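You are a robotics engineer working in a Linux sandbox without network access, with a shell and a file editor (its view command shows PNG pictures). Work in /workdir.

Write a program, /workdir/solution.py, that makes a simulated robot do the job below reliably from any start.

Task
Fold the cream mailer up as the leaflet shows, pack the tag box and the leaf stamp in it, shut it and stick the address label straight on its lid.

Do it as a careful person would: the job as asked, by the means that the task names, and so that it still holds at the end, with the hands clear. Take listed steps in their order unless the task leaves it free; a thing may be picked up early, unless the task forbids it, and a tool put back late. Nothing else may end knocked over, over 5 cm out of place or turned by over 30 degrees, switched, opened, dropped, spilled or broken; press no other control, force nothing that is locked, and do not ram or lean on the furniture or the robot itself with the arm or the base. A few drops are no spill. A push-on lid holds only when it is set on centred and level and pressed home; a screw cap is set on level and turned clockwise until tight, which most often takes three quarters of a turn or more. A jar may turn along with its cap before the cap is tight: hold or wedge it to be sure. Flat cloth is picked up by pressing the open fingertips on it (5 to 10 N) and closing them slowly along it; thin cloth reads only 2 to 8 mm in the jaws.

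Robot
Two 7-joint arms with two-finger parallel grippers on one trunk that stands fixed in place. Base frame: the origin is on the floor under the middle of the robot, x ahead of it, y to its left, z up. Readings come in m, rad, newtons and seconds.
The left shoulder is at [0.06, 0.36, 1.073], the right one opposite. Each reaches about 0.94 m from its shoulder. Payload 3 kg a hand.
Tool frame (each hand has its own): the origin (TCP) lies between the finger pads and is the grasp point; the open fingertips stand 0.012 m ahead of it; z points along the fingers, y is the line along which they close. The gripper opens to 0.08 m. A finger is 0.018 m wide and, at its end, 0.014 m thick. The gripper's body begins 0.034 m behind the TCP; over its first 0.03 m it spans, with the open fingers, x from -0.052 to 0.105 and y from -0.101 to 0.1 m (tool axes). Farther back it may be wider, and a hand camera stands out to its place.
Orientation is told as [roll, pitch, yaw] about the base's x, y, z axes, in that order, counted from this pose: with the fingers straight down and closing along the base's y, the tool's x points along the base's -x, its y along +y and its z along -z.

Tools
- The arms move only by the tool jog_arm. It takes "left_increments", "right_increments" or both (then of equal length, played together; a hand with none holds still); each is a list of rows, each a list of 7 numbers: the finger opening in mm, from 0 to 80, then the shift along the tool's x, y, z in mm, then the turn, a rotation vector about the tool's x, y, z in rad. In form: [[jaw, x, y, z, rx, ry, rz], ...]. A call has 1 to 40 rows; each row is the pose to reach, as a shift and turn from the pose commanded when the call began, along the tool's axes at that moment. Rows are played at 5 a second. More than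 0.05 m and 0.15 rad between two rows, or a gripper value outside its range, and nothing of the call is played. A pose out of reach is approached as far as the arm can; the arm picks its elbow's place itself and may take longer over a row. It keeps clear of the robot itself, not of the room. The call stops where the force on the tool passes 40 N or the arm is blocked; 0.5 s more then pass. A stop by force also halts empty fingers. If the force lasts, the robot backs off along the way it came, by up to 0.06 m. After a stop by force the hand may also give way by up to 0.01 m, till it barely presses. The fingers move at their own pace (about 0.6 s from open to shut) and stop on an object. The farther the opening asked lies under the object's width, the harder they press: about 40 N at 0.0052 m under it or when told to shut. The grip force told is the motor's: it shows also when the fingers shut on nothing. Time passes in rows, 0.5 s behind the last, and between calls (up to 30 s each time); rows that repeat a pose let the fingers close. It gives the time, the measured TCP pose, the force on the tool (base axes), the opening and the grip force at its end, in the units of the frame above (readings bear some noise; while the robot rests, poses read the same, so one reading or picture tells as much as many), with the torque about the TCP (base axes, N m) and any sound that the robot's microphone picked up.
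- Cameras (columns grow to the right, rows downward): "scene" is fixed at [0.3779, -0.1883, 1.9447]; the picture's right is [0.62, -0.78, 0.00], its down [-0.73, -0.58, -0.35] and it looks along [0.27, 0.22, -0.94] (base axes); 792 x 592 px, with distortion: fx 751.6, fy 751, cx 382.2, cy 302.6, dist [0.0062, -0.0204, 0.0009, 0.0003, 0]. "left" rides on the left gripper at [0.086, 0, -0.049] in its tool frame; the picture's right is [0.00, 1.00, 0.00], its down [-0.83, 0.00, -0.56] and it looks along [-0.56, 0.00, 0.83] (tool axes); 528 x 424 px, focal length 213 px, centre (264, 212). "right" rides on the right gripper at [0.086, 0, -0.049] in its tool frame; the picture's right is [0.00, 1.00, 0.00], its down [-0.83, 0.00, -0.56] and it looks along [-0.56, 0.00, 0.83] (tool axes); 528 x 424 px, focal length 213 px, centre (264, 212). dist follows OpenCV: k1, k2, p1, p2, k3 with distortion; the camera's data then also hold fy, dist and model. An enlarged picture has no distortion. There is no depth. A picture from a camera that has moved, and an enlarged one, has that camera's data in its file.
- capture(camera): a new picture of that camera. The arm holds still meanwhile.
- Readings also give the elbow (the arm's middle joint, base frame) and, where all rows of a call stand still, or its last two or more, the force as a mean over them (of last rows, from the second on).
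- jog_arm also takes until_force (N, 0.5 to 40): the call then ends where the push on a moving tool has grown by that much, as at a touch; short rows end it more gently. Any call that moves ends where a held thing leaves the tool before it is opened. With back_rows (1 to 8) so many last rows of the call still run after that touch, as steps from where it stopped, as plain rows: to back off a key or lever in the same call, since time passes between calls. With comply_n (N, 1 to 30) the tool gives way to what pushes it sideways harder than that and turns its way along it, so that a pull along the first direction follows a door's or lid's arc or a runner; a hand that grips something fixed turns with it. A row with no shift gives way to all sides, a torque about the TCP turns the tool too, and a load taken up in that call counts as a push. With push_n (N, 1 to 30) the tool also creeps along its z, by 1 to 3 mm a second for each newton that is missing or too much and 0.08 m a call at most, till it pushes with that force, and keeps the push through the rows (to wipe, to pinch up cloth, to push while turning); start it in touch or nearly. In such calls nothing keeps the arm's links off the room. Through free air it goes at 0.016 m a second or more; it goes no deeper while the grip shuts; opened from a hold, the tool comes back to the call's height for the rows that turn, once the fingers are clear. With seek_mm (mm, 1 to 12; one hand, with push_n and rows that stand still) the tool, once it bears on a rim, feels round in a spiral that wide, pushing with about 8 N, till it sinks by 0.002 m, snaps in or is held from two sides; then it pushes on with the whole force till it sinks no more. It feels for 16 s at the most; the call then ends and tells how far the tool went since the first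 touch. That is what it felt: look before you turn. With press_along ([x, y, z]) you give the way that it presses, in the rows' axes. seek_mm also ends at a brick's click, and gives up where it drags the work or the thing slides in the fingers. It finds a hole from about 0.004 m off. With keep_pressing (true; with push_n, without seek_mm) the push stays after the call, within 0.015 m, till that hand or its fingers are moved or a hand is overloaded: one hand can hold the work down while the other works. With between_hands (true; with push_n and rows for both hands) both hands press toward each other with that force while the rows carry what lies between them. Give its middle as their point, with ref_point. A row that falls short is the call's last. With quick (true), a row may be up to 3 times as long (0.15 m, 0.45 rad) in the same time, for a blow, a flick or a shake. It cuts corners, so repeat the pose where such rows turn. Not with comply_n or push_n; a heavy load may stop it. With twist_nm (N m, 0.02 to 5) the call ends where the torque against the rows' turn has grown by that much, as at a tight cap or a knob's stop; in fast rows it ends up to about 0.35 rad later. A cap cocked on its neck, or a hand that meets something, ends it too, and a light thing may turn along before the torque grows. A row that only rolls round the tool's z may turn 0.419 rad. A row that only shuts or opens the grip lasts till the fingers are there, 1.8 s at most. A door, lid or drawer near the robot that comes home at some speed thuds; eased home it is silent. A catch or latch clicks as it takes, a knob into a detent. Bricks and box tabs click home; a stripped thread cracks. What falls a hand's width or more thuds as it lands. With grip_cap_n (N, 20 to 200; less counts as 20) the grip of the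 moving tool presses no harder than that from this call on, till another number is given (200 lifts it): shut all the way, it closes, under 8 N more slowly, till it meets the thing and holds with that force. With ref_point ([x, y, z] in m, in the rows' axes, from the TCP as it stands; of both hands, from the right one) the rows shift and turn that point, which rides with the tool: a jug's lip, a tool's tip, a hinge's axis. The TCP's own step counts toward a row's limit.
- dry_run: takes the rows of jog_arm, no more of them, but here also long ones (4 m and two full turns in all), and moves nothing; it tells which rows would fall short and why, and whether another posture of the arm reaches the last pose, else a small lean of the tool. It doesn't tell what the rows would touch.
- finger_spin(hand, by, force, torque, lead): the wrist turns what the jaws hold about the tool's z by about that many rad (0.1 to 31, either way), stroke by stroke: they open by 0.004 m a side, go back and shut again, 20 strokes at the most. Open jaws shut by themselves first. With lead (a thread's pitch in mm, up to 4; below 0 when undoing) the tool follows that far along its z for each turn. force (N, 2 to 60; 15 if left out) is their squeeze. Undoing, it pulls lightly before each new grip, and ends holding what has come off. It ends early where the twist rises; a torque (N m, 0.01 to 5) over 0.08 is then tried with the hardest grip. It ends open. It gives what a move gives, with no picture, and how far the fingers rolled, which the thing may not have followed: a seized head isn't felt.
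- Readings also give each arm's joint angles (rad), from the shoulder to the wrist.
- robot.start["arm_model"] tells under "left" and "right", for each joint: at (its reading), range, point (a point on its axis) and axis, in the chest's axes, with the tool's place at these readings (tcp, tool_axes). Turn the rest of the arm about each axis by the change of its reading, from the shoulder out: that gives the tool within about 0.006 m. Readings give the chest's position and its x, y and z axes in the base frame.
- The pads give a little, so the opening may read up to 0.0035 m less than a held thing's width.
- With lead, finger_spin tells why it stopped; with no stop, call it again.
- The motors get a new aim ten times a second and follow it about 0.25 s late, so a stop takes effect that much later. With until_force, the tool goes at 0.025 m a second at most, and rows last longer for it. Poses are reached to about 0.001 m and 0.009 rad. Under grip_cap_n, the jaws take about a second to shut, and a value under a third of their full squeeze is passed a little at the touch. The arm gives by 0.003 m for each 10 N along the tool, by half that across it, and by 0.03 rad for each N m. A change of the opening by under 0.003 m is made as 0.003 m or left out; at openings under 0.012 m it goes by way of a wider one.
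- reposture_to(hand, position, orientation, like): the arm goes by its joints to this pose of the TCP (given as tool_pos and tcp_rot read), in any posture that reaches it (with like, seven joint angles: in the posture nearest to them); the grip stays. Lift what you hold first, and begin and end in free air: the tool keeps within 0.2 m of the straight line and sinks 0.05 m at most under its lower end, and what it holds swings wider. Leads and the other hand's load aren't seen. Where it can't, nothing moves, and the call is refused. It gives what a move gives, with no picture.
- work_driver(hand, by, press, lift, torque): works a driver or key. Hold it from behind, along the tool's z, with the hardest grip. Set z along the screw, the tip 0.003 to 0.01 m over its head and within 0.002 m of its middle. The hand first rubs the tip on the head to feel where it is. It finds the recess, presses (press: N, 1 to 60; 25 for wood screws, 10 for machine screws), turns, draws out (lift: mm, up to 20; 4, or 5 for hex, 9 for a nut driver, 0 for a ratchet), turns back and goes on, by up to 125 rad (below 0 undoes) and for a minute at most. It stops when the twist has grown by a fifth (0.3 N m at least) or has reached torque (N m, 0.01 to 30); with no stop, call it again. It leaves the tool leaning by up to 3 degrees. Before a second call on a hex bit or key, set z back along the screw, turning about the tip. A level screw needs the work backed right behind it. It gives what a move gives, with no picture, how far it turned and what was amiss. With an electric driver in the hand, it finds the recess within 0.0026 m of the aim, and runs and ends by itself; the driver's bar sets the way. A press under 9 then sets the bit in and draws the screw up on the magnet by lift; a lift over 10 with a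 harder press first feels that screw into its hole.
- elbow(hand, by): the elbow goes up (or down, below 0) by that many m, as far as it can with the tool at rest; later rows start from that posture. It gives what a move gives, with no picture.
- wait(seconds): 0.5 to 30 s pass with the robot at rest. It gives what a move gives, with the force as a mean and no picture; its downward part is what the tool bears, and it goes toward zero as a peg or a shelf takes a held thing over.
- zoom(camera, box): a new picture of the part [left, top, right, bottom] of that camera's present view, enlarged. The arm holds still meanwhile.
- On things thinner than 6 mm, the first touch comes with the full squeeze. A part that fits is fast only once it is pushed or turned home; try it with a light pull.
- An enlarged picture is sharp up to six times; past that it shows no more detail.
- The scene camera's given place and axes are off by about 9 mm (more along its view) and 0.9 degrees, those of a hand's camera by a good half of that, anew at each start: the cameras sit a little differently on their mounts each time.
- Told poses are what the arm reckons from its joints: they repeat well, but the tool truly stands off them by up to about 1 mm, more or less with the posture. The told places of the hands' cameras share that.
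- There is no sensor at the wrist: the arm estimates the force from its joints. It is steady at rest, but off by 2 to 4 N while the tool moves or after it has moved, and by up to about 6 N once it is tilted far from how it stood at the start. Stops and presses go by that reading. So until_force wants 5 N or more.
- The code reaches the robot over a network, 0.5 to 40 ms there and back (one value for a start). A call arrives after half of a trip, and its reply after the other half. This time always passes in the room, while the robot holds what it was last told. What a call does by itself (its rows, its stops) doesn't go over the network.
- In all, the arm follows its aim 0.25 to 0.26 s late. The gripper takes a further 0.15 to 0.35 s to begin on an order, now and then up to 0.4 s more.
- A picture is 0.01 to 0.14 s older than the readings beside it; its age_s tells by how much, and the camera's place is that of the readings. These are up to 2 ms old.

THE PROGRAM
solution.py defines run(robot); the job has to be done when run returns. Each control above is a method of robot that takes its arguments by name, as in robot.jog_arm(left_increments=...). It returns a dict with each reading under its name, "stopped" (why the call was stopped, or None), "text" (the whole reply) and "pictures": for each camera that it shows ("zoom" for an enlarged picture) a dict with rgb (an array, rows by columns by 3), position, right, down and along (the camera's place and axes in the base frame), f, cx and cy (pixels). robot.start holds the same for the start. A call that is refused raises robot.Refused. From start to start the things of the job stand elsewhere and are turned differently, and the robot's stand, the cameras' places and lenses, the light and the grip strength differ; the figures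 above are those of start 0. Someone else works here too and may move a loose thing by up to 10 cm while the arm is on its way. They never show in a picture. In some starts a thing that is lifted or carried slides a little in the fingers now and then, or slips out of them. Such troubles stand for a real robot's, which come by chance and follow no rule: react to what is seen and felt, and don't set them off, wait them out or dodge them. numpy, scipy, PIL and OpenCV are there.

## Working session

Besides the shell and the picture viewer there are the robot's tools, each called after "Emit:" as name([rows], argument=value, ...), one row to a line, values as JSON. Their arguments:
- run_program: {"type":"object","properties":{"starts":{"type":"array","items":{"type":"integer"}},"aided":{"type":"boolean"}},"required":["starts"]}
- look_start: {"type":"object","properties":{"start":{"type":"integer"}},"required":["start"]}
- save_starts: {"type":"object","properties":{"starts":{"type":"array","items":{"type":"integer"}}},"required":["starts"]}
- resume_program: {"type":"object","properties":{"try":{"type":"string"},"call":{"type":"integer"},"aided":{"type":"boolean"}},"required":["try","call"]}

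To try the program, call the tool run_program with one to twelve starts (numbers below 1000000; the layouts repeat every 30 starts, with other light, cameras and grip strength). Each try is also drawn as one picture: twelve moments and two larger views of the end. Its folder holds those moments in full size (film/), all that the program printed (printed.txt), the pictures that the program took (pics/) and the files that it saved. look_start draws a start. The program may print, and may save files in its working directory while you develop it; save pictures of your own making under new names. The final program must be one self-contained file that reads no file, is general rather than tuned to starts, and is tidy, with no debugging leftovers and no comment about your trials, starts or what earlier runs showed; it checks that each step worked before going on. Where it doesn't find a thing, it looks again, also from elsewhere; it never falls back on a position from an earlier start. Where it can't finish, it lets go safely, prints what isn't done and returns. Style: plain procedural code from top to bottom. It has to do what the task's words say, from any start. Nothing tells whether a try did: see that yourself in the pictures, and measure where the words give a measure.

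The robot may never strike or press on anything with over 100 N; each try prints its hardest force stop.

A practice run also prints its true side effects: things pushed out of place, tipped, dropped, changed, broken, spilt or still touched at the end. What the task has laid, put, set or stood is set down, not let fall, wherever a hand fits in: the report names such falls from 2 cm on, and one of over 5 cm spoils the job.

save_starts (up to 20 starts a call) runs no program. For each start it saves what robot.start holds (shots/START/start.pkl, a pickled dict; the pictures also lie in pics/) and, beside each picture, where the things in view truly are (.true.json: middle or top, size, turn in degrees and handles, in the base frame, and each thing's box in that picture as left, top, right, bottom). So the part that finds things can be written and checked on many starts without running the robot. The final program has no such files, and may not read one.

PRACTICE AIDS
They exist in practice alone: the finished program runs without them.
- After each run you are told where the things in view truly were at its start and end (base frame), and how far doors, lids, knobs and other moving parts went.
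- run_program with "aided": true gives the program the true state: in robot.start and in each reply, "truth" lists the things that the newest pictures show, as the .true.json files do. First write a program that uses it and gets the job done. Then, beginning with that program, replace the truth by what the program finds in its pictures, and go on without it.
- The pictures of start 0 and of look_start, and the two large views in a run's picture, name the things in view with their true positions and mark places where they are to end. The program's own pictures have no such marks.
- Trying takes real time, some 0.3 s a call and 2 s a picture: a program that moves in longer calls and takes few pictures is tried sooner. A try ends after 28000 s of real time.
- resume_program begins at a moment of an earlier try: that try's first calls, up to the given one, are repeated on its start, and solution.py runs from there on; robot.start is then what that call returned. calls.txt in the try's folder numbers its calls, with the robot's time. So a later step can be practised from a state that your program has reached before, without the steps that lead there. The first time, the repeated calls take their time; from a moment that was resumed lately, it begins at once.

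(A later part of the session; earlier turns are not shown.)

Emit:
run_program(starts=[425,445,440,442,446,447,448,455], aided=true)

```text
start 425: the program ran to its end; ended at 1001 s after 613 calls; force stops 1, the hardest at 40 N; side effects: none; picture: runs/076_start425/film.png
truly, at the start (base frame, m): cream mailer middle [0.521, 0.138, 0.741], turned -85.0 degrees; tag box middle [0.514, -0.243, 0.757], turned -1.0 degrees; cream mailer inside top [0.525, 0.139, 0.743], turned -85.0 degrees; leaf stamp middle [0.511, -0.343, 0.758], turned -87.0 degrees; address label middle [0.643, -0.296, 0.824], turned -91.0 degrees; cream mailer back wall middle [0.609, 0.146, 0.741], turned to -0.0 degrees (shut 90.0, open 0.0); cream mailer front wall middle [0.433, 0.131, 0.741], turned to 0.0 degrees (shut 90.0, open 0.0); cream mailer left outer wall middle [0.511, 0.261, 0.741], turned to -0.0 degrees (shut 90.0, open 0.0); cream mailer left back ear middle [0.598, 0.261, 0.741], turned to 0.0 degrees (shut 90.0, open 0.0); cream mailer right outer wall middle [0.531, 0.016, 0.741], turned to -0.0 degrees (shut 90.0, open 0.0); cream mailer right back ear middle [0.617, 0.03, 0.741], turned to 0.0 degrees (shut 90.0, open 0.0); brown project board middle [0.607, -0.296, 0.744], turned -91.0 degrees; cream mailer lid middle [0.696, 0.153, 0.741], turned to -0.0 degrees (shut 90.0, open 0.0); cream mailer left wall top middle [0.508, 0.294, 0.741], turned to 0.0 degrees (shut 90.0, open 0.0); cream mailer right wall top middle [0.534, -0.017, 0.741], turned to 0.0 degrees (shut 90.0, open 0.0); cream mailer left front ear middle [0.425, 0.247, 0.741], turned to -0.0 degrees (shut 90.0, open 0.0)
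truly, at the end (base frame, m): address label middle [0.524, 0.116, 0.8], turned -88.0 degrees; cream mailer right wall top middle [0.526, 0.046, 0.801], turned to 86.5 degrees (shut 90.0, open 0.0); cream mailer left wall top middle [0.52, 0.226, 0.801], turned to 86.3 degrees (shut 90.0, open 0.0); felt pad middle [0.577, 0.513, 0.764], turned -90.0 degrees; cream mailer right front ear middle [0.493, 0.045, 0.77], turned to 89.5 degrees (shut 90.0, open 0.0); cream mailer right outer wall middle [0.526, 0.042, 0.771], turned to 89.5 degrees (shut 90.0, open 0.0); cream mailer left outer wall middle [0.52, 0.229, 0.771], turned to 89.5 degrees (shut 90.0, open 0.0); cream mailer right lid wing middle [0.526, 0.053, 0.776], turned to 89.0 degrees (shut 90.0, open 0.0); cream mailer right inner wall middle [0.526, 0.049, 0.772], turned to 92.8 degrees (shut 90.0, open 0.0); cream mailer left inner wall middle [0.52, 0.222, 0.772], turned to 92.9 degrees (shut 90.0, open 0.0); cream mailer left lid wing middle [0.521, 0.218, 0.776], turned to 89.7 degrees (shut 90.0, open 0.0); brown project board middle [0.607, -0.296, 0.744], turned -91.0 degrees; red leaf blotter middle [0.675, 0.513, 0.764], turned -90.0 degrees; cream mailer lid middle [0.524, 0.136, 0.798], turned to 91.5 degrees (shut 90.0, open 0.0); label feeder middle [0.693, -0.298, 0.786], turned -91.0 degrees; cream mailer front wall middle [0.464, 0.134, 0.771], turned to 89.4 degrees (shut 90.0, open 0.0)
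truly, parts that move: cream mailer back wall turns from 90 (shut) to 0 (open) degrees: -0 at the start, -0 to 91.3 on the way, 90.9 at the end; cream mailer front wall turns from 90 (shut) to 0 (open) degrees: 0 at the start, 0 to 147.5 on the way, 89.4 at the end; cream mailer left outer wall turns from 90 (shut) to 0 (open) degrees: -0 at the start, -0.1 to 90.5 on the way, 89.5 at the end; cream mailer left back ear turns from 90 (shut) to 0 (open) degrees: 0 at the start, 0 to 154.7 on the way, 89.5 at the end; cream mailer right outer wall turns from 90 (shut) to 0 (open) degrees: -0 at the start, -0.1 to 90.5 on the way, 89.5 at the end; cream mailer right back ear turns from 90 (shut) to 0 (open) degrees: 0 at the start, 0 to 152.5 on the way, 89.5 at the end; cream mailer lid turns from 90 (shut) to 0 (open) degrees: -0 at the start, -2.3 to 91.5 on the way, 91.5 at the end; cream mailer left wall top turns from 90 (shut) to 0 (open) degrees: 0 at the start, -2.7 to 89.7 on the way, 86.3 at the end

start 445: the program ran to its end; ended at 1035 s after 629 calls; force stops 2, the hardest at 40 N; side effects: none; picture: runs/076_start445/film.png
truly, at the start (base frame, m): cream mailer middle [0.505, 0.295, 0.741], turned -106.0 degrees; tag box middle [0.49, -0.092, 0.757], turned 2.0 degrees; cream mailer inside top [0.509, 0.294, 0.743], turned -106.0 degrees; leaf stamp middle [0.493, -0.192, 0.758], turned -84.0 degrees; address label middle [0.623, -0.138, 0.824], turned -88.0 degrees; label feeder middle [0.672, -0.137, 0.786], turned -88.0 degrees; brown project board middle [0.587, -0.139, 0.744], turned -88.0 degrees; cream mailer right outer wall middle [0.472, 0.177, 0.741], turned to -0.0 degrees (shut 90.0, open 0.0); cream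 mailer front wall middle [0.42, 0.319, 0.741], turned to 0.0 degrees (shut 90.0, open 0.0); cream mailer right front ear middle [0.39, 0.207, 0.741], turned to -0.0 degrees (shut 90.0, open 0.0); cream mailer right wall top middle [0.463, 0.145, 0.741], turned to 0.0 degrees (shut 90.0, open 0.0); cream mailer back wall middle [0.59, 0.271, 0.741], turned to -0.0 degrees (shut 90.0, open 0.0); cream mailer right back ear middle [0.558, 0.16, 0.741], turned to 0.0 degrees (shut 90.0, open 0.0); cream mailer right inner wall middle [0.454, 0.114, 0.741], turned to 0.0 degrees (shut 90.0, open 0.0); cream mailer left outer wall middle [0.538, 0.414, 0.741], turned to -0.0 degrees (shut 90.0, open 0.0); cream mailer left front ear middle [0.453, 0.43, 0.741], turned to -0.0 degrees (shut 90.0, open 0.0)
truly, at the end (base frame, m): address label middle [0.525, 0.188, 0.8], turned -90.0 degrees; cream mailer right wall top middle [0.523, 0.118, 0.801], turned to 86.4 degrees (shut 90.0, open 0.0); cream mailer left wall top middle [0.526, 0.299, 0.801], turned to 87.8 degrees (shut 90.0, open 0.0); brown project board middle [0.587, -0.139, 0.744], turned -88.0 degrees; cream mailer right outer wall middle [0.523, 0.115, 0.771], turned to 89.5 degrees (shut 90.0, open 0.0); cream mailer left outer wall middle [0.526, 0.302, 0.771], turned to 89.5 degrees (shut 90.0, open 0.0); cream mailer right inner wall middle [0.523, 0.122, 0.772], turned to 92.9 degrees (shut 90.0, open 0.0); cream mailer right lid wing middle [0.524, 0.127, 0.776], turned to 91.7 degrees (shut 90.0, open 0.0); cream mailer left inner wall middle [0.526, 0.295, 0.772], turned to 91.5 degrees (shut 90.0, open 0.0); cream mailer left lid wing middle [0.526, 0.29, 0.776], turned to 91.8 degrees (shut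 90.0, open 0.0); label feeder middle [0.673, -0.137, 0.786], turned -88.0 degrees; felt pad middle [0.577, 0.663, 0.764], turned -90.0 degrees; cream mailer lid middle [0.525, 0.209, 0.798], turned to 91.5 degrees (shut 90.0, open 0.0); cream mailer front wall middle [0.465, 0.209, 0.771], turned to 89.4 degrees (shut 90.0, open 0.0); cream mailer tuck flap middle [0.469, 0.209, 0.77], turned to 88.0 degrees (shut 90.0, open 0.0); red leaf blotter middle [0.675, 0.663, 0.764], turned -90.0 degrees
truly, parts that move: cream mailer right outer wall turns from 90 (shut) to 0 (open) degrees: -0 at the start, -0.1 to 90.5 on the way, 89.5 at the end; cream mailer front wall turns from 90 (shut) to 0 (open) degrees: 0 at the start, 0 to 146.6 on the way, 89.4 at the end; cream mailer right front ear turns from 90 (shut) to 0 (open) degrees: -0 at the start, -27.9 to 152.1 on the way, 89.5 at the end; cream mailer right wall top turns from 90 (shut) to 0 (open) degrees: 0 at the start, -2 to 89.6 on the way, 86.4 at the end; cream mailer back wall turns from 90 (shut) to 0 (open) degrees: -0 at the start, -0 to 91.3 on the way, 90.8 at the end; cream mailer right back ear turns from 90 (shut) to 0 (open) degrees: 0 at the start, -0.1 to 153.3 on the way, 89.5 at the end; cream mailer right inner wall turns from 90 (shut) to 0 (open) degrees: 0 at the start, 0 to 129.5 on the way, 92.9 at the end; cream mailer left outer wall turns from 90 (shut) to 0 (open) degrees: -0 at the start, -0.1 to 90.5 on the way, 89.5 at the end

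start 440: the program ran to its end; ended at 954 s after 579 calls; force stops 0; side effects: none; picture: runs/076_start440/film.png
truly, at the start (base frame, m): cream mailer middle [0.526, 0.169, 0.741], turned -95.0 degrees; tag box middle [0.502, -0.172, 0.757], turned 0.0 degrees; cream mailer inside top [0.53, 0.169, 0.743], turned -95.0 degrees; leaf stamp middle [0.502, -0.272, 0.758], turned -86.0 degrees; address label middle [0.633, -0.222, 0.824], turned -90.0 degrees; label feeder middle [0.683, -0.222, 0.786], turned -90.0 degrees; brown project board middle [0.597, -0.222, 0.744], turned -90.0 degrees; cream mailer front wall middle [0.438, 0.177, 0.741], turned to 0.0 degrees (shut 90.0, open 0.0); cream mailer right outer wall middle [0.514, 0.046, 0.741], turned to -0.0 degrees (shut 90.0, open 0.0); cream mailer right front ear middle [0.428, 0.062, 0.741], turned to -0.0 degrees (shut 90.0, open 0.0); cream mailer right wall top middle [0.511, 0.014, 0.741], turned to 0.0 degrees (shut 90.0, open 0.0); cream mailer back wall middle [0.614, 0.16, 0.741], turned to -0.0 degrees (shut 90.0, open 0.0); cream mailer right back ear middle [0.602, 0.045, 0.741], turned to 0.0 degrees (shut 90.0, open 0.0); cream mailer right inner wall middle [0.508, -0.018, 0.741], turned to 0.0 degrees (shut 90.0, open 0.0); cream mailer left outer wall middle [0.538, 0.291, 0.741], turned to -0.0 degrees (shut 90.0, open 0.0); cream mailer left front ear middle [0.45, 0.293, 0.741], turned to -0.0 degrees (shut 90.0, open 0.0)
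truly, at the end (base frame, m): cream mailer middle [0.523, 0.136, 0.741], turned -90.0 degrees; address label middle [0.521, 0.117, 0.8], turned -90.0 degrees; cream mailer right wall top middle [0.522, 0.046, 0.801], turned to 86.1 degrees (shut 90.0, open 0.0); cream mailer left wall top middle [0.523, 0.226, 0.801], turned to 87.0 degrees (shut 90.0, open 0.0); cream mailer right front ear middle [0.489, 0.046, 0.77], turned to 89.5 degrees (shut 90.0, open 0.0); cream mailer right outer wall middle [0.522, 0.042, 0.771], turned to 89.5 degrees (shut 90.0, open 0.0); cream mailer left outer wall middle [0.523, 0.229, 0.771], turned to 89.5 degrees (shut 90.0, open 0.0); cream mailer right inner wall middle [0.522, 0.049, 0.772], turned to 93.2 degrees (shut 90.0, open 0.0); brown project board middle [0.597, -0.222, 0.744], turned -90.0 degrees; cream mailer right lid wing middle [0.523, 0.054, 0.776], turned to 91.9 degrees (shut 90.0, open 0.0); cream mailer left inner wall middle [0.523, 0.222, 0.772], turned to 92.3 degrees (shut 90.0, open 0.0); felt pad middle [0.577, 0.563, 0.764], turned -90.0 degrees; cream mailer left lid wing middle [0.524, 0.217, 0.776], turned to 92.0 degrees (shut 90.0, open 0.0); label feeder middle [0.683, -0.222, 0.786], turned -90.0 degrees; cream mailer lid middle [0.523, 0.136, 0.798], turned to 91.5 degrees (shut 90.0, open 0.0); red leaf blotter middle [0.675, 0.563, 0.764], turned -90.0 degrees
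truly, parts that move: cream mailer front wall turns from 90 (shut) to 0 (open) degrees: 0 at the start, 0 to 146.9 on the way, 89.4 at the end; cream mailer right outer wall turns from 90 (shut) to 0 (open) degrees: -0 at the start, -0.1 to 90.5 on the way, 89.5 at the end; cream mailer right front ear turns from 90 (shut) to 0 (open) degrees: -0 at the start, -27.9 to 151 on the way, 89.5 at the end; cream mailer right wall top turns from 90 (shut) to 0 (open) degrees: 0 at the start, -2.4 to 89.3 on the way, 86.1 at the end; cream mailer back wall turns from 90 (shut) to 0 (open) degrees: -0 at the start, -0 to 91.3 on the way, 90.8 at the end; cream mailer right back ear turns from 90 (shut) to 0 (open) degrees: 0 at the start, 0 to 153.6 on the way, 89.5 at the end; cream mailer right inner wall turns from 90 (shut) to 0 (open) degrees: 0 at the start, 0 to 131.9 on the way, 93.2 at the end; cream mailer left outer wall turns from 90 (shut) to 0 (open) degrees: -0 at the start, -0.1 to 90.5 on the way, 89.5 at the end

start 442: the program ran to its end; ended at 1015 s after 630 calls; force stops 3, the hardest at 42 N; side effects: none; picture: runs/076_start442/film.png
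truly, at the start (base frame, m): cream mailer middle [0.516, 0.194, 0.741], turned -103.0 degrees; tag box middle [0.51, -0.172, 0.757], turned -4.0 degrees; cream mailer inside top [0.52, 0.193, 0.743], turned -103.0 degrees; leaf stamp middle [0.504, -0.271, 0.758], turned -90.0 degrees; address label middle [0.638, -0.23, 0.824], turned -94.0 degrees; label feeder middle [0.687, -0.233, 0.786], turned -94.0 degrees; brown project board middle [0.602, -0.228, 0.744], turned -94.0 degrees; cream mailer right outer wall middle [0.488, 0.074, 0.741], turned to -0.0 degrees (shut 90.0, open 0.0); cream mailer front wall middle [0.43, 0.214, 0.741], turned to 0.0 degrees (shut 90.0, open 0.0); cream mailer right front ear middle [0.405, 0.1, 0.741], turned to -0.0 degrees (shut 90.0, open 0.0); cream mailer right wall top middle [0.481, 0.042, 0.741], turned to 0.0 degrees (shut 90.0, open 0.0); cream mailer back wall middle [0.602, 0.173, 0.741], turned to -0.0 degrees (shut 90.0, open 0.0); cream mailer right back ear middle [0.575, 0.061, 0.741], turned to 0.0 degrees (shut 90.0, open 0.0); cream mailer right inner wall middle [0.473, 0.01, 0.741], turned to 0.0 degrees (shut 90.0, open 0.0); cream mailer left outer wall middle [0.544, 0.313, 0.741], turned to -0.0 degrees (shut 90.0, open 0.0); cream mailer left front ear middle [0.457, 0.326, 0.741], turned to -0.0 degrees (shut 90.0, open 0.0)
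truly, at the end (base frame, m): cream mailer middle [0.524, 0.139, 0.741], turned -91.0 degrees; address label middle [0.524, 0.118, 0.8], turned -90.0 degrees; cream mailer right wall top middle [0.523, 0.048, 0.801], turned to 86.3 degrees (shut 90.0, open 0.0); cream mailer left wall top middle [0.525, 0.229, 0.801], turned to 86.7 degrees (shut 90.0, open 0.0); cream mailer right front ear middle [0.49, 0.049, 0.77], turned to 89.5 degrees (shut 90.0, open 0.0); cream mailer right outer wall middle [0.523, 0.045, 0.771], turned to 89.5 degrees (shut 90.0, open 0.0); cream mailer left front ear middle [0.492, 0.229, 0.77], turned to 89.5 degrees (shut 90.0, open 0.0); cream mailer left outer wall middle [0.525, 0.232, 0.771], turned to 89.5 degrees (shut 90.0, open 0.0); cream mailer right inner wall middle [0.523, 0.052, 0.772], turned to 93.0 degrees (shut 90.0, open 0.0); cream mailer right lid wing middle [0.523, 0.057, 0.776], turned to 90.5 degrees (shut 90.0, open 0.0); felt pad middle [0.577, 0.563, 0.764], turned -90.0 degrees; cream mailer left inner wall middle [0.525, 0.225, 0.772], turned to 92.6 degrees (shut 90.0, open 0.0); cream mailer left lid wing middle [0.526, 0.22, 0.776], turned to 91.2 degrees (shut 90.0, open 0.0); brown project board middle [0.602, -0.228, 0.744], turned -94.0 degrees; label feeder middle [0.688, -0.233, 0.786], turned -94.0 degrees; cream mailer lid middle [0.525, 0.139, 0.798], turned to 91.5 degrees (shut 90.0, open 0.0)
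truly, parts that move: cream mailer right outer wall turns from 90 (shut) to 0 (open) degrees: -0 at the start, -0.1 to 90.5 on the way, 89.5 at the end; cream mailer front wall turns from 90 (shut) to 0 (open) degrees: 0 at the start, 0 to 146.6 on the way, 89.4 at the end; cream mailer right front ear turns from 90 (shut) to 0 (open) degrees: -0 at the start, -27.9 to 155 on the way, 89.5 at the end; cream mailer right wall top turns from 90 (shut) to 0 (open) degrees: 0 at the start, -1.7 to 89.4 on the way, 86.3 at the end; cream mailer back wall turns from 90 (shut) to 0 (open) degrees: -0 at the start, -0 to 91.3 on the way, 90.8 at the end; cream mailer right back ear turns from 90 (shut) to 0 (open) degrees: 0 at the start, -0.1 to 152.9 on the way, 89.5 at the end; cream mailer right inner wall turns from 90 (shut) to 0 (open) degrees: 0 at the start, 0 to 129.7 on the way, 93 at the end; cream mailer left outer wall turns from 90 (shut) to 0 (open) degrees: -0 at the start, -0.1 to 90.5 on the way, 89.5 at the end

start 446: the program ran to its end; ended at 1073 s after 669 calls; force stops 1, the hardest at 40 N; side effects: none; picture: runs/076_start446/film.png
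truly, at the start (base frame, m): cream mailer middle [0.454, 0.276, 0.741], turned -77.0 degrees; tag box middle [0.515, -0.066, 0.757], turned 0.0 degrees; cream mailer inside top [0.458, 0.277, 0.743], turned -77.0 degrees; leaf stamp middle [0.514, -0.166, 0.758], turned -86.0 degrees; address label middle [0.645, -0.117, 0.824], turned -90.0 degrees; brown project board middle [0.609, -0.117, 0.744], turned -90.0 degrees; label feeder middle [0.695, -0.117, 0.786], turned -90.0 degrees; cream mailer lid middle [0.626, 0.314, 0.741], turned to -0.0 degrees (shut 90.0, open 0.0); cream mailer back wall middle [0.541, 0.295, 0.741], turned to -0.0 degrees (shut 90.0, open 0.0); cream mailer left lid wing middle [0.604, 0.415, 0.741], turned to 0.0 degrees (shut 90.0, open 0.0); cream mailer left back ear middle [0.514, 0.408, 0.741], turned to 0.0 degrees (shut 90.0, open 0.0); cream mailer tuck flap middle [0.707, 0.332, 0.741], turned to -0.0 degrees (shut 90.0, open 0.0); cream mailer right lid wing middle [0.649, 0.213, 0.741], turned to 0.0 degrees (shut 90.0, open 0.0); cream mailer right back ear middle [0.565, 0.181, 0.741], turned to 0.0 degrees (shut 90.0, open 0.0); cream mailer left outer wall middle [0.428, 0.396, 0.741], turned to -0.0 degrees (shut 90.0, open 0.0); cream mailer right inner wall middle [0.495, 0.092, 0.741], turned to 0.0 degrees (shut 90.0, open 0.0)
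truly, at the end (base frame, m): cream mailer middle [0.521, 0.228, 0.741], turned -90.0 degrees; address label middle [0.522, 0.21, 0.8], turned -89.0 degrees; cream mailer right wall top middle [0.521, 0.137, 0.801], turned to 86.2 degrees (shut 90.0, open 0.0); cream mailer left wall top middle [0.521, 0.318, 0.801], turned to 87.7 degrees (shut 90.0, open 0.0); cream mailer right front ear middle [0.487, 0.138, 0.77], turned to 89.5 degrees (shut 90.0, open 0.0); felt pad middle [0.527, 0.663, 0.764], turned -90.0 degrees; cream mailer right outer wall middle [0.521, 0.134, 0.771], turned to 89.5 degrees (shut 90.0, open 0.0); cream mailer left front ear middle [0.488, 0.318, 0.77], turned to 89.5 degrees (shut 90.0, open 0.0); cream mailer left outer wall middle [0.521, 0.321, 0.771], turned to 89.5 degrees (shut 90.0, open 0.0); cream mailer right inner wall middle [0.521, 0.141, 0.772], turned to 93.1 degrees (shut 90.0, open 0.0); cream mailer right lid wing middle [0.521, 0.146, 0.776], turned to 91.6 degrees (shut 90.0, open 0.0); brown project board middle [0.609, -0.117, 0.744], turned -90.0 degrees; cream mailer left inner wall middle [0.521, 0.314, 0.772], turned to 91.6 degrees (shut 90.0, open 0.0); cream mailer left lid wing middle [0.522, 0.309, 0.776], turned to 92.4 degrees (shut 90.0, open 0.0); red leaf blotter middle [0.625, 0.663, 0.764], turned -90.0 degrees; label feeder middle [0.695, -0.117, 0.786], turned -90.0 degrees
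truly, parts that move: cream mailer lid turns from 90 (shut) to 0 (open) degrees: -0 at the start, -2.8 to 91.5 on the way, 91.5 at the end; cream mailer back wall turns from 90 (shut) to 0 (open) degrees: -0 at the start, -0 to 91.3 on the way, 90.8 at the end; cream mailer left lid wing turns from 90 (shut) to 0 (open) degrees: 0 at the start, 0 to 158.4 on the way, 92.4 at the end; cream mailer left back ear turns from 90 (shut) to 0 (open) degrees: 0 at the start, 0 to 154.2 on the way, 89.5 at the end; cream mailer tuck flap turns from 90 (shut) to 0 (open) degrees: -0 at the start, -0 to 120.4 on the way, 88.1 at the end; cream mailer right lid wing turns from 90 (shut) to 0 (open) degrees: 0 at the start, -0.9 to 156.9 on the way, 91.6 at the end; cream mailer right back ear turns from 90 (shut) to 0 (open) degrees: 0 at the start, 0 to 153.1 on the way, 89.5 at the end; cream mailer left outer wall turns from 90 (shut) to 0 (open) degrees: -0 at the start, -0.1 to 90.5 on the way, 89.5 at the end

start 447: the program ran to its end; ended at 969 s after 599 calls; force stops 2, the hardest at 40 N; side effects: none; picture: runs/076_start447/film.png
truly, at the start (base frame, m): cream mailer middle [0.481, 0.222, 0.741], turned -84.0 degrees; tag box middle [0.453, -0.145, 0.757], turned -1.0 degrees; cream mailer inside top [0.485, 0.222, 0.743], turned -84.0 degrees; leaf stamp middle [0.451, -0.245, 0.758], turned -87.0 degrees; address label middle [0.583, -0.198, 0.824], turned -91.0 degrees; label feeder middle [0.633, -0.2, 0.786], turned -91.0 degrees; brown project board middle [0.547, -0.198, 0.744], turned -91.0 degrees; cream mailer front wall middle [0.393, 0.213, 0.741], turned to 0.0 degrees (shut 90.0, open 0.0); cream mailer left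 outer wall middle [0.468, 0.344, 0.741], turned to -0.0 degrees (shut 90.0, open 0.0); cream mailer left front ear middle [0.382, 0.328, 0.741], turned to -0.0 degrees (shut 90.0, open 0.0); cream mailer right inner wall middle [0.5, 0.035, 0.741], turned to 0.0 degrees (shut 90.0, open 0.0); cream mailer back wall middle [0.569, 0.231, 0.741], turned to -0.0 degrees (shut 90.0, open 0.0); cream mailer left wall top middle [0.465, 0.377, 0.741], turned to 0.0 degrees (shut 90.0, open 0.0); cream mailer left back ear middle [0.555, 0.347, 0.741], turned to 0.0 degrees (shut 90.0, open 0.0); cream mailer left inner wall middle [0.461, 0.409, 0.741], turned to 0.0 degrees (shut 90.0, open 0.0); cream mailer right outer wall middle [0.494, 0.1, 0.741], turned to -0.0 degrees (shut 90.0, open 0.0)
truly, at the end (base frame, m): cream mailer middle [0.524, 0.149, 0.741], turned -90.0 degrees; address label middle [0.525, 0.131, 0.8], turned -88.0 degrees; brown project board middle [0.547, -0.197, 0.744], turned -91.0 degrees; cream mailer right wall top middle [0.524, 0.059, 0.801], turned to 86.0 degrees (shut 90.0, open 0.0); cream mailer left wall top middle [0.524, 0.239, 0.801], turned to 86.9 degrees (shut 90.0, open 0.0); label feeder middle [0.633, -0.199, 0.786], turned -91.0 degrees; cream mailer right front ear middle [0.491, 0.059, 0.77], turned to 89.5 degrees (shut 90.0, open 0.0); cream mailer right outer wall middle [0.524, 0.056, 0.771], turned to 89.5 degrees (shut 90.0, open 0.0); cream mailer left front ear middle [0.491, 0.239, 0.77], turned to 89.5 degrees (shut 90.0, open 0.0); cream mailer left outer wall middle [0.524, 0.243, 0.771], turned to 89.5 degrees (shut 90.0, open 0.0); cream mailer right inner wall middle [0.524, 0.063, 0.772], turned to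 93.2 degrees (shut 90.0, open 0.0); cream mailer right lid wing middle [0.525, 0.068, 0.776], turned to 92.0 degrees (shut 90.0, open 0.0); cream mailer left inner wall middle [0.524, 0.236, 0.772], turned to 92.4 degrees (shut 90.0, open 0.0); cream mailer left lid wing middle [0.524, 0.231, 0.776], turned to 90.5 degrees (shut 90.0, open 0.0); felt pad middle [0.527, 0.613, 0.764], turned -90.0 degrees; red leaf blotter middle [0.625, 0.613, 0.764], turned -90.0 degrees
truly, parts that move: cream mailer front wall turns from 90 (shut) to 0 (open) degrees: 0 at the start, 0 to 146.6 on the way, 89.4 at the end; cream mailer left outer wall turns from 90 (shut) to 0 (open) degrees: -0 at the start, -0.1 to 90.5 on the way, 89.5 at the end; cream mailer left front ear turns from 90 (shut) to 0 (open) degrees: -0 at the start, -27.9 to 150.5 on the way, 89.5 at the end; cream mailer right inner wall turns from 90 (shut) to 0 (open) degrees: 0 at the start, 0 to 131.9 on the way, 93.2 at the end; cream mailer back wall turns from 90 (shut) to 0 (open) degrees: -0 at the start, -0 to 91.3 on the way, 90.8 at the end; cream mailer left wall top turns from 90 (shut) to 0 (open) degrees: 0 at the start, -2.5 to 90.5 on the way, 86.9 at the end; cream mailer left back ear turns from 90 (shut) to 0 (open) degrees: 0 at the start, -0.1 to 152.4 on the way, 89.5 at the end; cream mailer left inner wall turns from 90 (shut) to 0 (open) degrees: 0 at the start, 0 to 128.9 on the way, 92.4 at the end

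start 448: the program ran to its end; ended at 948 s after 583 calls; force stops 1, the hardest at 40 N; side effects: none; picture: runs/076_start448/film.png
truly, at the start (base frame, m): cream mailer middle [0.579, 0.137, 0.741], turned -100.0 degrees; tag box middle [0.538, -0.241, 0.757], turned 5.0 degrees; cream mailer inside top [0.583, 0.137, 0.743], turned -100.0 degrees; leaf stamp middle [0.547, -0.34, 0.758], turned -81.0 degrees; address label middle [0.673, -0.279, 0.824], turned -85.0 degrees; cream mailer front wall middle [0.493, 0.153, 0.741], turned to 0.0 degrees (shut 90.0, open 0.0); cream mailer left outer wall middle [0.602, 0.258, 0.741], turned to -0.0 degrees (shut 90.0, open 0.0); cream mailer left front ear middle [0.515, 0.267, 0.741], turned to -0.0 degrees (shut 90.0, open 0.0); cream mailer back wall middle [0.667, 0.121, 0.741], turned to -0.0 degrees (shut 90.0, open 0.0); cream mailer left wall top middle [0.608, 0.291, 0.741], turned to 0.0 degrees (shut 90.0, open 0.0); cream mailer right front ear middle [0.473, 0.039, 0.741], turned to -0.0 degrees (shut 90.0, open 0.0); cream mailer right outer wall middle [0.557, 0.016, 0.741], turned to -0.0 degrees (shut 90.0, open 0.0); label feeder middle [0.723, -0.275, 0.786], turned -85.0 degrees; cream mailer left back ear middle [0.686, 0.236, 0.741], turned to 0.0 degrees (shut 90.0, open 0.0); brown project board middle [0.637, -0.282, 0.744], turned -85.0 degrees; cream mailer left inner wall middle [0.614, 0.322, 0.741], turned to 0.0 degrees (shut 90.0, open 0.0)
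truly, at the end (base frame, m): cream mailer middle [0.522, 0.134, 0.741], turned -92.0 degrees; address label middle [0.521, 0.113, 0.8], turned -92.0 degrees; cream mailer right wall top middle [0.519, 0.043, 0.801], turned to 86.5 degrees (shut 90.0, open 0.0); cream mailer left wall top middle [0.524, 0.224, 0.801], turned to 86.7 degrees (shut 90.0, open 0.0); cream mailer right front ear middle [0.486, 0.045, 0.77], turned to 89.5 degrees (shut 90.0, open 0.0); cream mailer right outer wall middle [0.519, 0.04, 0.771], turned to 89.5 degrees (shut 90.0, open 0.0); cream mailer left outer wall middle [0.525, 0.227, 0.771], turned to 89.5 degrees (shut 90.0, open 0.0); cream mailer right inner wall middle [0.519, 0.047, 0.772], turned to 92.8 degrees (shut 90.0, open 0.0); cream mailer right lid wing middle [0.519, 0.052, 0.776], turned to 92.1 degrees (shut 90.0, open 0.0); felt pad middle [0.627, 0.513, 0.764], turned -90.0 degrees; cream mailer left inner wall middle [0.524, 0.22, 0.772], turned to 92.6 degrees (shut 90.0, open 0.0); cream mailer left lid wing middle [0.525, 0.215, 0.776], turned to 90.9 degrees (shut 90.0, open 0.0); cream mailer lid middle [0.522, 0.134, 0.798], turned to 91.5 degrees (shut 90.0, open 0.0); brown project board middle [0.637, -0.282, 0.744], turned -85.0 degrees; cream mailer front wall middle [0.462, 0.136, 0.771], turned to 89.4 degrees (shut 90.0, open 0.0); cream mailer tuck flap middle [0.465, 0.135, 0.77], turned to 88.0 degrees (shut 90.0, open 0.0)
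truly, parts that move: cream mailer front wall turns from 90 (shut) to 0 (open) degrees: 0 at the start, -0.9 to 146.7 on the way, 89.4 at the end; cream mailer left outer wall turns from 90 (shut) to 0 (open) degrees: -0 at the start, -0.1 to 90.5 on the way, 89.5 at the end; cream mailer left front ear turns from 90 (shut) to 0 (open) degrees: -0 at the start, -27.9 to 154.5 on the way, 89.5 at the end; cream mailer back wall turns from 90 (shut) to 0 (open) degrees: -0 at the start, -0 to 91.3 on the way, 90.8 at the end; cream mailer left wall top turns from 90 (shut) to 0 (open) degrees: 0 at the start, -2.3 to 90.2 on the way, 86.7 at the end; cream mailer right front ear turns from 90 (shut) to 0 (open) degrees: -0 at the start, -27.9 to 153.6 on the way, 89.5 at the end; cream mailer right outer wall turns from 90 (shut) to 0 (open) degrees: -0 at the start, -0.1 to 90.5 on the way, 89.5 at the end; cream mailer left back ear turns from 90 (shut) to 0 (open) degrees: 0 at the start, 0 to 153.2 on the way, 89.5 at the end

start 455: the program ran to its end; ended at 946 s after 572 calls; force stops 2, the hardest at 40 N; side effects: none; picture: runs/076_start455/film.png
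truly, at the start (base frame, m): cream mailer middle [0.521, 0.138, 0.741], turned -85.0 degrees; tag box middle [0.514, -0.243, 0.757], turned -1.0 degrees; cream mailer inside top [0.525, 0.139, 0.743], turned -85.0 degrees; leaf stamp middle [0.511, -0.343, 0.758], turned -87.0 degrees; address label middle [0.643, -0.296, 0.824], turned -91.0 degrees; brown project board middle [0.607, -0.296, 0.744], turned -91.0 degrees; label feeder middle [0.693, -0.298, 0.786], turned -91.0 degrees; cream mailer back wall middle [0.609, 0.146, 0.741], turned to -0.0 degrees (shut 90.0, open 0.0); cream mailer right inner wall middle [0.536, -0.049, 0.741], turned to 0.0 degrees (shut 90.0, open 0.0); cream mailer front wall middle [0.433, 0.131, 0.741], turned to 0.0 degrees (shut 90.0, open 0.0); cream mailer left outer wall middle [0.511, 0.261, 0.741], turned to -0.0 degrees (shut 90.0, open 0.0); cream mailer left back ear middle [0.598, 0.261, 0.741], turned to 0.0 degrees (shut 90.0, open 0.0); cream mailer right outer wall middle [0.531, 0.016, 0.741], turned to -0.0 degrees (shut 90.0, open 0.0); cream mailer left wall top middle [0.508, 0.294, 0.741], turned to 0.0 degrees (shut 90.0, open 0.0); cream mailer left front ear middle [0.425, 0.247, 0.741], turned to -0.0 degrees (shut 90.0, open 0.0); cream mailer right back ear middle [0.617, 0.03, 0.741], turned to 0.0 degrees (shut 90.0, open 0.0)
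truly, at the end (base frame, m): cream mailer middle [0.525, 0.136, 0.741], turned -90.0 degrees; address label middle [0.528, 0.116, 0.8], turned -90.0 degrees; felt pad middle [0.577, 0.513, 0.764], turned -90.0 degrees; cream mailer right wall top middle [0.524, 0.046, 0.801], turned to 82.6 degrees (shut 90.0, open 0.0); cream mailer left wall top middle [0.525, 0.226, 0.801], turned to 86.4 degrees (shut 90.0, open 0.0); cream mailer right front ear middle [0.441, 0.037, 0.769], turned to -68.2 degrees (shut 90.0, open 0.0); cream mailer right outer wall middle [0.524, 0.043, 0.771], turned to 89.5 degrees (shut 90.0, open 0.0); cream mailer left front ear middle [0.491, 0.226, 0.77], turned to 89.5 degrees (shut 90.0, open 0.0); cream mailer left outer wall middle [0.525, 0.23, 0.771], turned to 89.5 degrees (shut 90.0, open 0.0); cream mailer right inner wall middle [0.524, 0.05, 0.772], turned to 96.6 degrees (shut 90.0, open 0.0); cream mailer right lid wing middle [0.525, 0.055, 0.776], turned to 91.5 degrees (shut 90.0, open 0.0); cream mailer left inner wall middle [0.525, 0.223, 0.772], turned to 92.9 degrees (shut 90.0, open 0.0); cream mailer left lid wing middle [0.525, 0.217, 0.776], turned to 93.9 degrees (shut 90.0, open 0.0); red leaf blotter middle [0.675, 0.513, 0.764], turned -90.0 degrees; brown project board middle [0.607, -0.296, 0.744], turned -91.0 degrees; cream mailer lid middle [0.525, 0.136, 0.798], turned to 91.5 degrees (shut 90.0, open 0.0)
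truly, parts that move: cream mailer back wall turns from 90 (shut) to 0 (open) degrees: -0 at the start, -0 to 91.3 on the way, 90.8 at the end; cream mailer right inner wall turns from 90 (shut) to 0 (open) degrees: 0 at the start, 0 to 129.8 on the way, 96.6 at the end; cream mailer front wall turns from 90 (shut) to 0 (open) degrees: 0 at the start, 0 to 145.3 on the way, 89.1 at the end; cream mailer left outer wall turns from 90 (shut) to 0 (open) degrees: -0 at the start, -0.1 to 90.5 on the way, 89.5 at the end; cream mailer left back ear turns from 90 (shut) to 0 (open) degrees: 0 at the start, 0 to 154.1 on the way, 89.5 at the end; cream mailer right outer wall turns from 90 (shut) to 0 (open) degrees: -0 at the start, -0.1 to 90.6 on the way, 89.5 at the end; cream mailer left wall top turns from 90 (shut) to 0 (open) degrees: 0 at the start, -1.9 to 89.7 on the way, 86.4 at the end; cream mailer left front ear turns from 90 (shut) to 0 (open) degrees: -0 at the start, -25.1 to 151.8 on the way, 89.5 at the end
```

```bash
cd /workdir; grep -E "VISION FAIL|!! TROUBLE|laid|MOVED" runs/076_*/log.txt | cut -c1-200; L=runs/076_start455/log.txt; awk '/== stand the front/,/== raise the back/' $L | tail -48 | cut -c1-190; awk '/== raise the back/,/== pack the tag/' $L | grep -E "^#|look|==" | cut -c1-160
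```

```text
runs/076_start425/log.txt:laid [  0.8 -19.5  61.4] -0.2 1.0
runs/076_start440/log.txt:laid [ -1.3 -16.8  62.7] 0.2 1.0
runs/076_start442/log.txt:laid [  0.7 -18.5  62.3] -0.3 1.0
runs/076_start445/log.txt:laid [  0.3 -19.8  61.6] 0.0 1.0
runs/076_start446/log.txt:laid [  2.  -16.3  62.3] 1.1 1.0
runs/076_start447/log.txt:laid [  1.  -17.3  62.9] 0.4 0.99
runs/076_start448/log.txt:laid [  0.5 -19.1  61.8] -0.7 0.99
runs/076_start455/log.txt:look#30 r share 0.86 ('front ear', -1)=102 err[-1.3 -0.6  0.5] true -11 VISION FAIL
runs/076_start455/log.txt:laid [  3.1 -18.9  63.5] 0.2 0.98
   floor 0.5 height -0.1 slack -7.3
  t289 L[-104   26   55] e[-3.5  1.7  0.7] F[-12   4   4] (rF[ 3 -1 16]) GAP8
# hold d[8.  0.2] dyaw -1.7 z0 tilt 0 F=46 Lbe=92 Rbe=91 Ri=38
  t294 L[-158   25   53] (rF[ 3 -1 17])
  t295 L[-138   25  125] e[0.2 1.3 0.3] j69.8 (rF[ 2 -2 17])
  t296 L[-138   24  125] j69.8 (rF[ 2 -1 17])
look#28 l share 1.00 front=21 err[ 1.7 -1.3 -0.1] true 22
  t298 R[  0 -29  28]
  t299 R[ 13 -33  30]
  t300 R[ 13 -33  24]
  t302 R[ 13 -33  19] e[ 0.3  0.2 12. ] F[-10  -6  30]
  t303 R[ 13 -33  19] e[0.3 0.2 8.5] F[-7 -4 21]
  t307 L[-132   -4   16] (rF[-7 -4 21])
  t312 L[-35  -4  45] e[-6.9 -0.3  8.7] F[ 0 -2  4] (rF[-1  6  8]) GAP10 stopped in row 24 (right hand): force 40 N
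  t314 R[ 15 -34  19] e[ 2.9 -0.6  8.5] F[-2  1 26]
  t315 L[-30  -5  39] e[-2.3 -0.8  3.5] F[-7 -1 10] (rF[-2  1 25]) GAP10
# hold d[4.3 3.2] dyaw -0.5 z0 tilt 0 F=145 Lbe=92 Lfe=-25 Rbe=91 Rfe=-25 Ri=37
  t332 L[-104   -4   82] (rF[-1  1 24])
  t335 L[-100   70  129] j70.6 (rF[-2  1 26])
look#29 l share 0.86 front=89 err[ 0.5 -1.  -0.2] true 87
  t338 R[  9 -38  24] e[ 0.5 -2.6 -3.9]
  t341 R[   0 -173  147] e[ 0.1 -2.6 -2.8] j60.5
  t342 R[   1 -170  149] j60.5
== fold the right front ear in
  t344 R[ -75 -150  129] j70.6
  t346 L[-59  87 119] e[ 0.2  0.5 -1.4] j42.6
  t346 L[-59  86 120] j42.6
  t348 L[-59  61  53] j42.6
  t349 L[-59  61  53] j2.9
look#30 r share 0.86 ('front ear', -1)=102 err[-1.3 -0.6  0.5] true -11 VISION FAIL
  t351 L[-57  62  53] j27.8
  t352 L[-57  90 107] j27.8
== fold the left front ear in
  t354 L[-75 151 130] j69.8
  t356 R[-59 -86 120] j42.6
  t357 R[-59 -61  53] j42.6
  t359 R[-59 -61  52] j2.9
look#31 l share 0.93 ('front ear', 1)=-13 err[-0.4 -1.4  0. ] true -11
  t362 L[-98 129 110]
  t362 L[-99 129  45]
  t367 L[-26  67  44]
# hold d[-0.6  1.4] dyaw 0.6 z0 tilt 0 F=90 Lbe=92 Lfe=152 Li=40 Rbe=91 Rfe=-11 Ri=37
  t381 L[-38 114 110]
  t382 L[-75 150 129] j70.6
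look#32 l share 0.93 ('front ear', 1)=91 err[ 0.2 -1.2 -0.3] true 90
  t384 R[-58 -61  52] j27.8
  t386 R[-58 -88 106] j27.8
== raise the back wall and lock the left side
== raise the back wall and lock the left side
look#33 l share 0.93 back=0 err[ 0.  -0.8 -0.5] true -0
# hold d[-1.  -0.2] dyaw 0.5 z1 tilt 0 B=56 F=91 Lbe=90 Lfe=90 Li=40 Rbe=91 Rfe=-11
# hold d[-0.   0.8] dyaw 0.5 z1 tilt 0 B=89 F=90 Lbe=90 Lfe=90 Li=40 Rbe=91 Rfe=-11
look#34 l share 0.86  err[ 0.7 -0.3 -0.2] 
# hold d[-0.7  0.3] dyaw -0.1 z2 tilt 1 B=84 F=87 Lbe=90 Lfe=90 Li=18 Lo=84 Lt=-2 Rbe=91 lid=8
# hold d[-1.7  1.3] dyaw -0.1 z0 tilt 0 B=83 F=87 Lbe=90 Lfe=90 Li=107 Lo=90 Lt=70 Rbe=91 lid=8
# hold d[-1.7  1.3] dyaw -1.1 z0 tilt 0 B=83 F=87 Lbe=90 Lfe=90 Li=107 Lo=90 Lt=70 Rbe=91 lid=9
# hold d[-1.7  0.3] dyaw -1.1 z0 tilt 0 B=83 F=87 Lbe=90 Lfe=90 Li=114 Lo=90 Lt=66 Rbe=91 lid=9
# hold d[-1.7  1.3] dyaw -1.1 z0 tilt 0 B=83 F=87 Lbe=90 Lfe=90 Li=108 Lo=90 Lt=70 Rbe=91 lid=8
# hold d[-1.7  1.3] dyaw -1.1 z0 tilt 0 B=85 F=88 Lbe=90 Lfe=90 Li=91 Lo=90 Lt=89 Rbe=91 lid=6
# hold d[-1.7  1.3] dyaw -1.1 z0 tilt 0 B=86 F=88 Lbe=90 Lfe=90 Li=91 Lo=90 Lt=90 Rbe=91 lid=5
== lock the right side
look#35 l share 0.79  err[-0.4  0.7  0.1] 
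look#36 r share 0.83  err[-1.3  0.1  0.5] 
# hold d[ 2.3 -0.1] dyaw -0.1 z2 tilt 1 F=90 Lbe=90 Lfe=90 Li=91 Lo=90 Lt=88 Rbe=91 Ri=18 Ro=84
# hold d[ 2.3 -1.1] dyaw -0.7 z0 tilt 0 F=89 Lbe=90 Lfe=90 Li=91 Lo=90 Lt=88 Rbe=90 Rfe=-72 Ri=108 Ro=90 Rt=70
# hold d[ 2.3 -0.1] dyaw -0.4 z0 tilt 0 F=90 Lbe=90 Lfe=90 Li=91 Lo=90 Lt=88 Rbe=90 Rfe=-70 Ri=107 Ro=90 Rt=70
# hold d[ 3.3 -0.1] dyaw -0.4 z0 tilt 0 F=90 Lbe=90 Lfe=90 Li=91 Lo=90 Lt=88 Rbe=90 Rfe=-73 Ri=92 Ro=90 Rt=88
# hold d[3.3 0.9] dyaw -0.1 z0 tilt 0 F=89 Lbe=90 Lfe=90 Li=91 Lo=90 Lt=88 Rbe=90 Rfe=-76 Ri=90 Ro=90 Rt=90
== pack the tag box
```

```bash
cd /workdir; sed -n 1,168p dev/see.py; cat dev/looks.py
```

```text
# ---------------------------------------------------------------- finding edges in pictures
# Edges are (points, directions, signs); the sign is 1 where the left side is the brighter, -1 the darker, else 0.

def as_view(s, picture):
    """A picture's camera, its colours, and the slopes of its brightness and hue at three degrees of blur."""
    axes = np.column_stack([picture[name] for name in ('right', 'down', 'along')])
    colour = np.log(picture['rgb'].astype(np.float32) + 12)
    shades = np.dstack([colour.mean(2), 1.5 * (colour[..., 2] - colour[..., 0])])
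    slopes = {}
    for blur in (0.8, 1.6, 3.0):
        smooth = cv2.GaussianBlur(shades, (0, 0), blur)
        slopes[blur] = 2.5 * (blur + 0.3) * np.dstack(np.gradient(smooth, axis=(1, 0)))
    view = dict(hand=s, colour=colour, slopes=slopes, told=(1000 * np.array(picture['position']), axes))
    view.update(f=picture['f'], centre=vec(picture['cx'], picture['cy']))
    view['last row'] = picture['cy'] + picture['f'] * (-0.12 if s == -1 and state['load'] else 0.25)
    return mounted(view, state['mount'][s])


def take_view(s):
    return as_view(s, state['robot'].capture(camera=HAND[s])['pictures'][HAND[s]])


def mounted(view, mount):
    """The view with its camera shifted (mm) and turned (degrees) from the told place, in its own axes."""
    position, axes = view['told']
    return dict(view, eye=position + axes @ mount[:3], axes=axes @ Rotation.from_rotvec(np.radians(mount[3:])).as_matrix())


def project(view, points):
    seen = (points - view['eye']) @ view['axes']
    return view['centre'] + view['f'] * seen[..., :2] / np.maximum(seen[..., 2:], 1.0)


def in_picture(view, pixels):
    """Pixels inside the picture and above the rows that the hand's own fingers, or its load, fill."""
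    return (pixels.min(-1) > 3) & (pixels[..., 0] < view['colour'].shape[1] - 4) & (pixels[..., 1] < view['last row'])


def sample(image, pixels):
    pixels = pixels.astype(np.float32)
    return cv2.remap(image, pixels[..., 0], pixels[..., 1], cv2.INTER_LINEAR)


def edge_pixels(view, points, tangents):
    """Where edges show in a picture, and their outward normals there."""
    pixels = project(view, points)
    step = project(view, points + tangents) - pixels
    return pixels, step[..., ::-1] * vec(-1, 1) / (np.linalg.norm(step, axis=-1, keepdims=True) + 1e-9)


def contrast(view, pixels, normals, signs, blur):
    """How strongly the picture changes across an edge, less what it changes along it."""
    slopes = sample(view['slopes'][blur], pixels)
    across = -slopes[..., :2] * normals[..., :1] - slopes[..., 2:] * normals[..., 1:]
    along = slopes[..., :2] * normals[..., 1:] - slopes[..., 2:] * normals[..., :1]
    strength = np.where(signs == 0, np.hypot(across[..., 0], across[..., 1]), signs * (across[..., 0] + 0.7 * across[..., 1]))
    return np.maximum(strength - np.hypot(along[..., 0], along[..., 1]), 0.0)


def support(view, points, tangents, signs, blur):
    """For each edge point, about 0.6 on a clear edge, -0.3 on a plain surface and 0 out of sight."""
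    pixels, normals = edge_pixels(view, points, tangents)
    strength = contrast(view, pixels, normals, signs, blur)
    return in_picture(view, pixels) * (strength / (strength + 0.12) - 0.3)


def best_place(sights, pivot, reach, step, swing, blur):
    """Try shifts over the table and turns about a pivot; return those with which the edges fit their views best."""
    offsets = [np.arange(-r, r + step / 2, step) for r in np.broadcast_to(reach, 2)]
    shifts = np.stack(np.meshgrid(*offsets, [0.0]), -1).reshape(-1, 1, 3)
    best = -np.inf, None, None
    for angle in np.linspace(-swing, swing, 2 * int(swing / (0.6 * step)) + 1):
        spin = turn(W, angle)
        scores = sum(support(view, (points - pivot) @ spin.T + pivot + shifts, tangents @ spin.T, signs, blur).sum(1)
                     for view, (points, tangents, signs) in sights)
        if scores.max() > best[0]:
            best = scores.max(), shifts[scores.argmax(), 0], angle
    return best[1:]


def refine(sights_for, spread, reaches=(4.0, 3.0, 2.0, 2.0, 1.5)):
    """Find the values with which the model's edges lie on the pictures' edges; also return the share that do.

    sights_for(values) gives (view, edges) pairs, and `spread` tells how far from zero each value is expected.
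    """
    spread, values = np.asarray(spread, float), np.zeros(len(spread))
    for reach in reaches:
        nudged = [sights_for(values + 0.02 * row) for row in np.diag(spread)]
        offsets, slopes, gaps, weights = np.arange(-reach, reach + 0.1, 0.25), [], [], []
        for k, (view, (points, tangents, signs)) in enumerate(sights_for(values)):
            pixels, normals = edge_pixels(view, points, tangents)
            seen = in_picture(view, pixels)
            strength = contrast(view, pixels + offsets[:, None, None] * normals, normals, signs, 0.8)
            peak = (strength * np.exp(-(offsets[:, None] / (2 * reach)) ** 2)).argmax(0)
            clear = (peak > 0) & (peak < len(offsets) - 1) & (strength.max(0) > 0.06)
            steps = np.array([project(other[k][0], other[k][1][0]) - pixels for other in nudged])
            slopes.append((steps * normals).sum(2).T[seen] / 0.02)
            gaps.append(offsets[peak][seen])
            weights.append((clear * strength.max(0) / (strength.max(0) + 0.12))[seen])
        slopes, gaps, weights = np.vstack(slopes), np.hstack(gaps), np.hstack(weights)
        change = np.zeros(len(spread))
        for _ in range(6):
            trust = 0.3 * weights / (1 + ((gaps - slopes @ change) / (0.35 * reach)) ** 2)
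            change = np.linalg.solve(slopes.T * trust @ slopes + np.eye(len(spread)), slopes.T @ (trust * gaps) - values / spread)
        values = values + change * spread
    return values, ((weights > 0) & (np.abs(gaps) < 1.3)).sum() / max(len(gaps), 20)


# ---------------------------------------------------------------- finding the mailer

def mailer_sight(view, origin, frame, angles, shows=None):
    edges = mailer_edges(view['eye'], origin, frame, angles)
    if shows is None:
        shows = edges_in_sight(view['eye'], edges[0], origin, frame, angles)
    return view, [part[shows] for part in edges]


def shown_edges(view):
    pose = state['origin'], state['frame'], state['angles']
    return edges_in_sight(view['eye'], mailer_edges(view['eye'], *pose)[0], *pose)


def shift_mailer(shift, angle):
    state.update(origin=state['origin'] + shift, frame=turn(W, angle) @ state['frame'])


def search_mailer(views, reach, step, swing, blur, without=()):
    """Search the table around the present estimate, leaving out the flaps whose angle is in doubt."""
    known = ~np.isin(EDGES[2], [number for number, name in enumerate(PANELS) if name in without or PANELS[name][0] in without])
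    known &= np.arange(len(known)) % max(1, round(step / 1.5)) == 0
    sights = [mailer_sight(view, state['origin'], state['frame'], state['angles'], shown_edges(view) & known) for view in views]
    shift_mailer(*best_place(sights, state['origin'], reach, step, swing, blur))


def search_angle(view, name, low, high):
    def score(angle):
        points, tangents, signs = mailer_sight(view, state['origin'], state['frame'], {**state['angles'], name: angle})[1]
        return support(view, points[None], tangents, signs, 0.8).sum()

    state['angles'][name] = float(max(range(low, high + 1), key=score))


def refine_mailer(views, calibrate=False, **options):
    """Fit the mailer's place and bent creases to one hand's views, and if asked its camera's mount; return the share that fits."""
    s = views[0]['hand']
    bent = [name for name, angle in state['angles'].items() if angle and name not in state['locked']]
    shows = [shown_edges(mounted(view, state['mount'][s])) for view in views]

    def unpacked(values):
        angles = state['angles'] | {name: state['angles'][name] + change for name, change in zip(bent, values[3:])}
        mount = state['mount'][s] + (values[-6:] if calibrate else 0.0)
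        return mount, state['origin'] + vec(*values[:2], 0), turn(W, values[2]) @ state['frame'], angles

    def sights(values):
        mount, *pose = unpacked(values)
        return [mailer_sight(mounted(view, mount), *pose, shown) for view, shown in zip(views, shows)]

    values, share = refine(sights, [4, 4, 2] + [2] * len(bent) + [6, 6, 9, 0.6, 0.6, 0.6] * calibrate, **options)
    state['mount'][s], state['origin'], state['frame'], state['angles'] = unpacked(values)
    return share


def estimate():
    return dict(origin=state['origin'], frame=state['frame'], angles=dict(state['angles']), mount=dict(state['mount']))


import pickle, numpy as np, cv2
def looks(run):
    out=[]
    with open(f'/workdir/runs/{run}/looks.pkl','rb') as f:
        while True:
            try: out.append(pickle.load(f))
            except EOFError: return out
def sheet(imgs, cols, width, path='/workdir/v/a.png', tags=None):
    ims=[cv2.resize(i,(width,int(i.shape[0]*width/i.shape[1])),interpolation=cv2.INTER_AREA if i.shape[1]>width else cv2.INTER_CUBIC).copy() for i in imgs]
    h=max(i.shape[0] for i in ims); S=np.zeros((h*((len(ims)+cols-1)//cols),width*cols,3),np.uint8)
    for k,i in enumerate(ims):
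        if i.ndim==2: i=np.dstack([i]*3)
        if tags: cv2.putText(i,str(tags[k]),(3,14),0,.45,(0,0,0),3); cv2.putText(i,str(tags[k]),(3,14),0,.45,(255,255,0),1)
        S[k//cols*h:k//cols*h+i.shape[0],k%cols*width:(k%cols+1)*width]=i
    cv2.imwrite(path,S[...,::-1])
```

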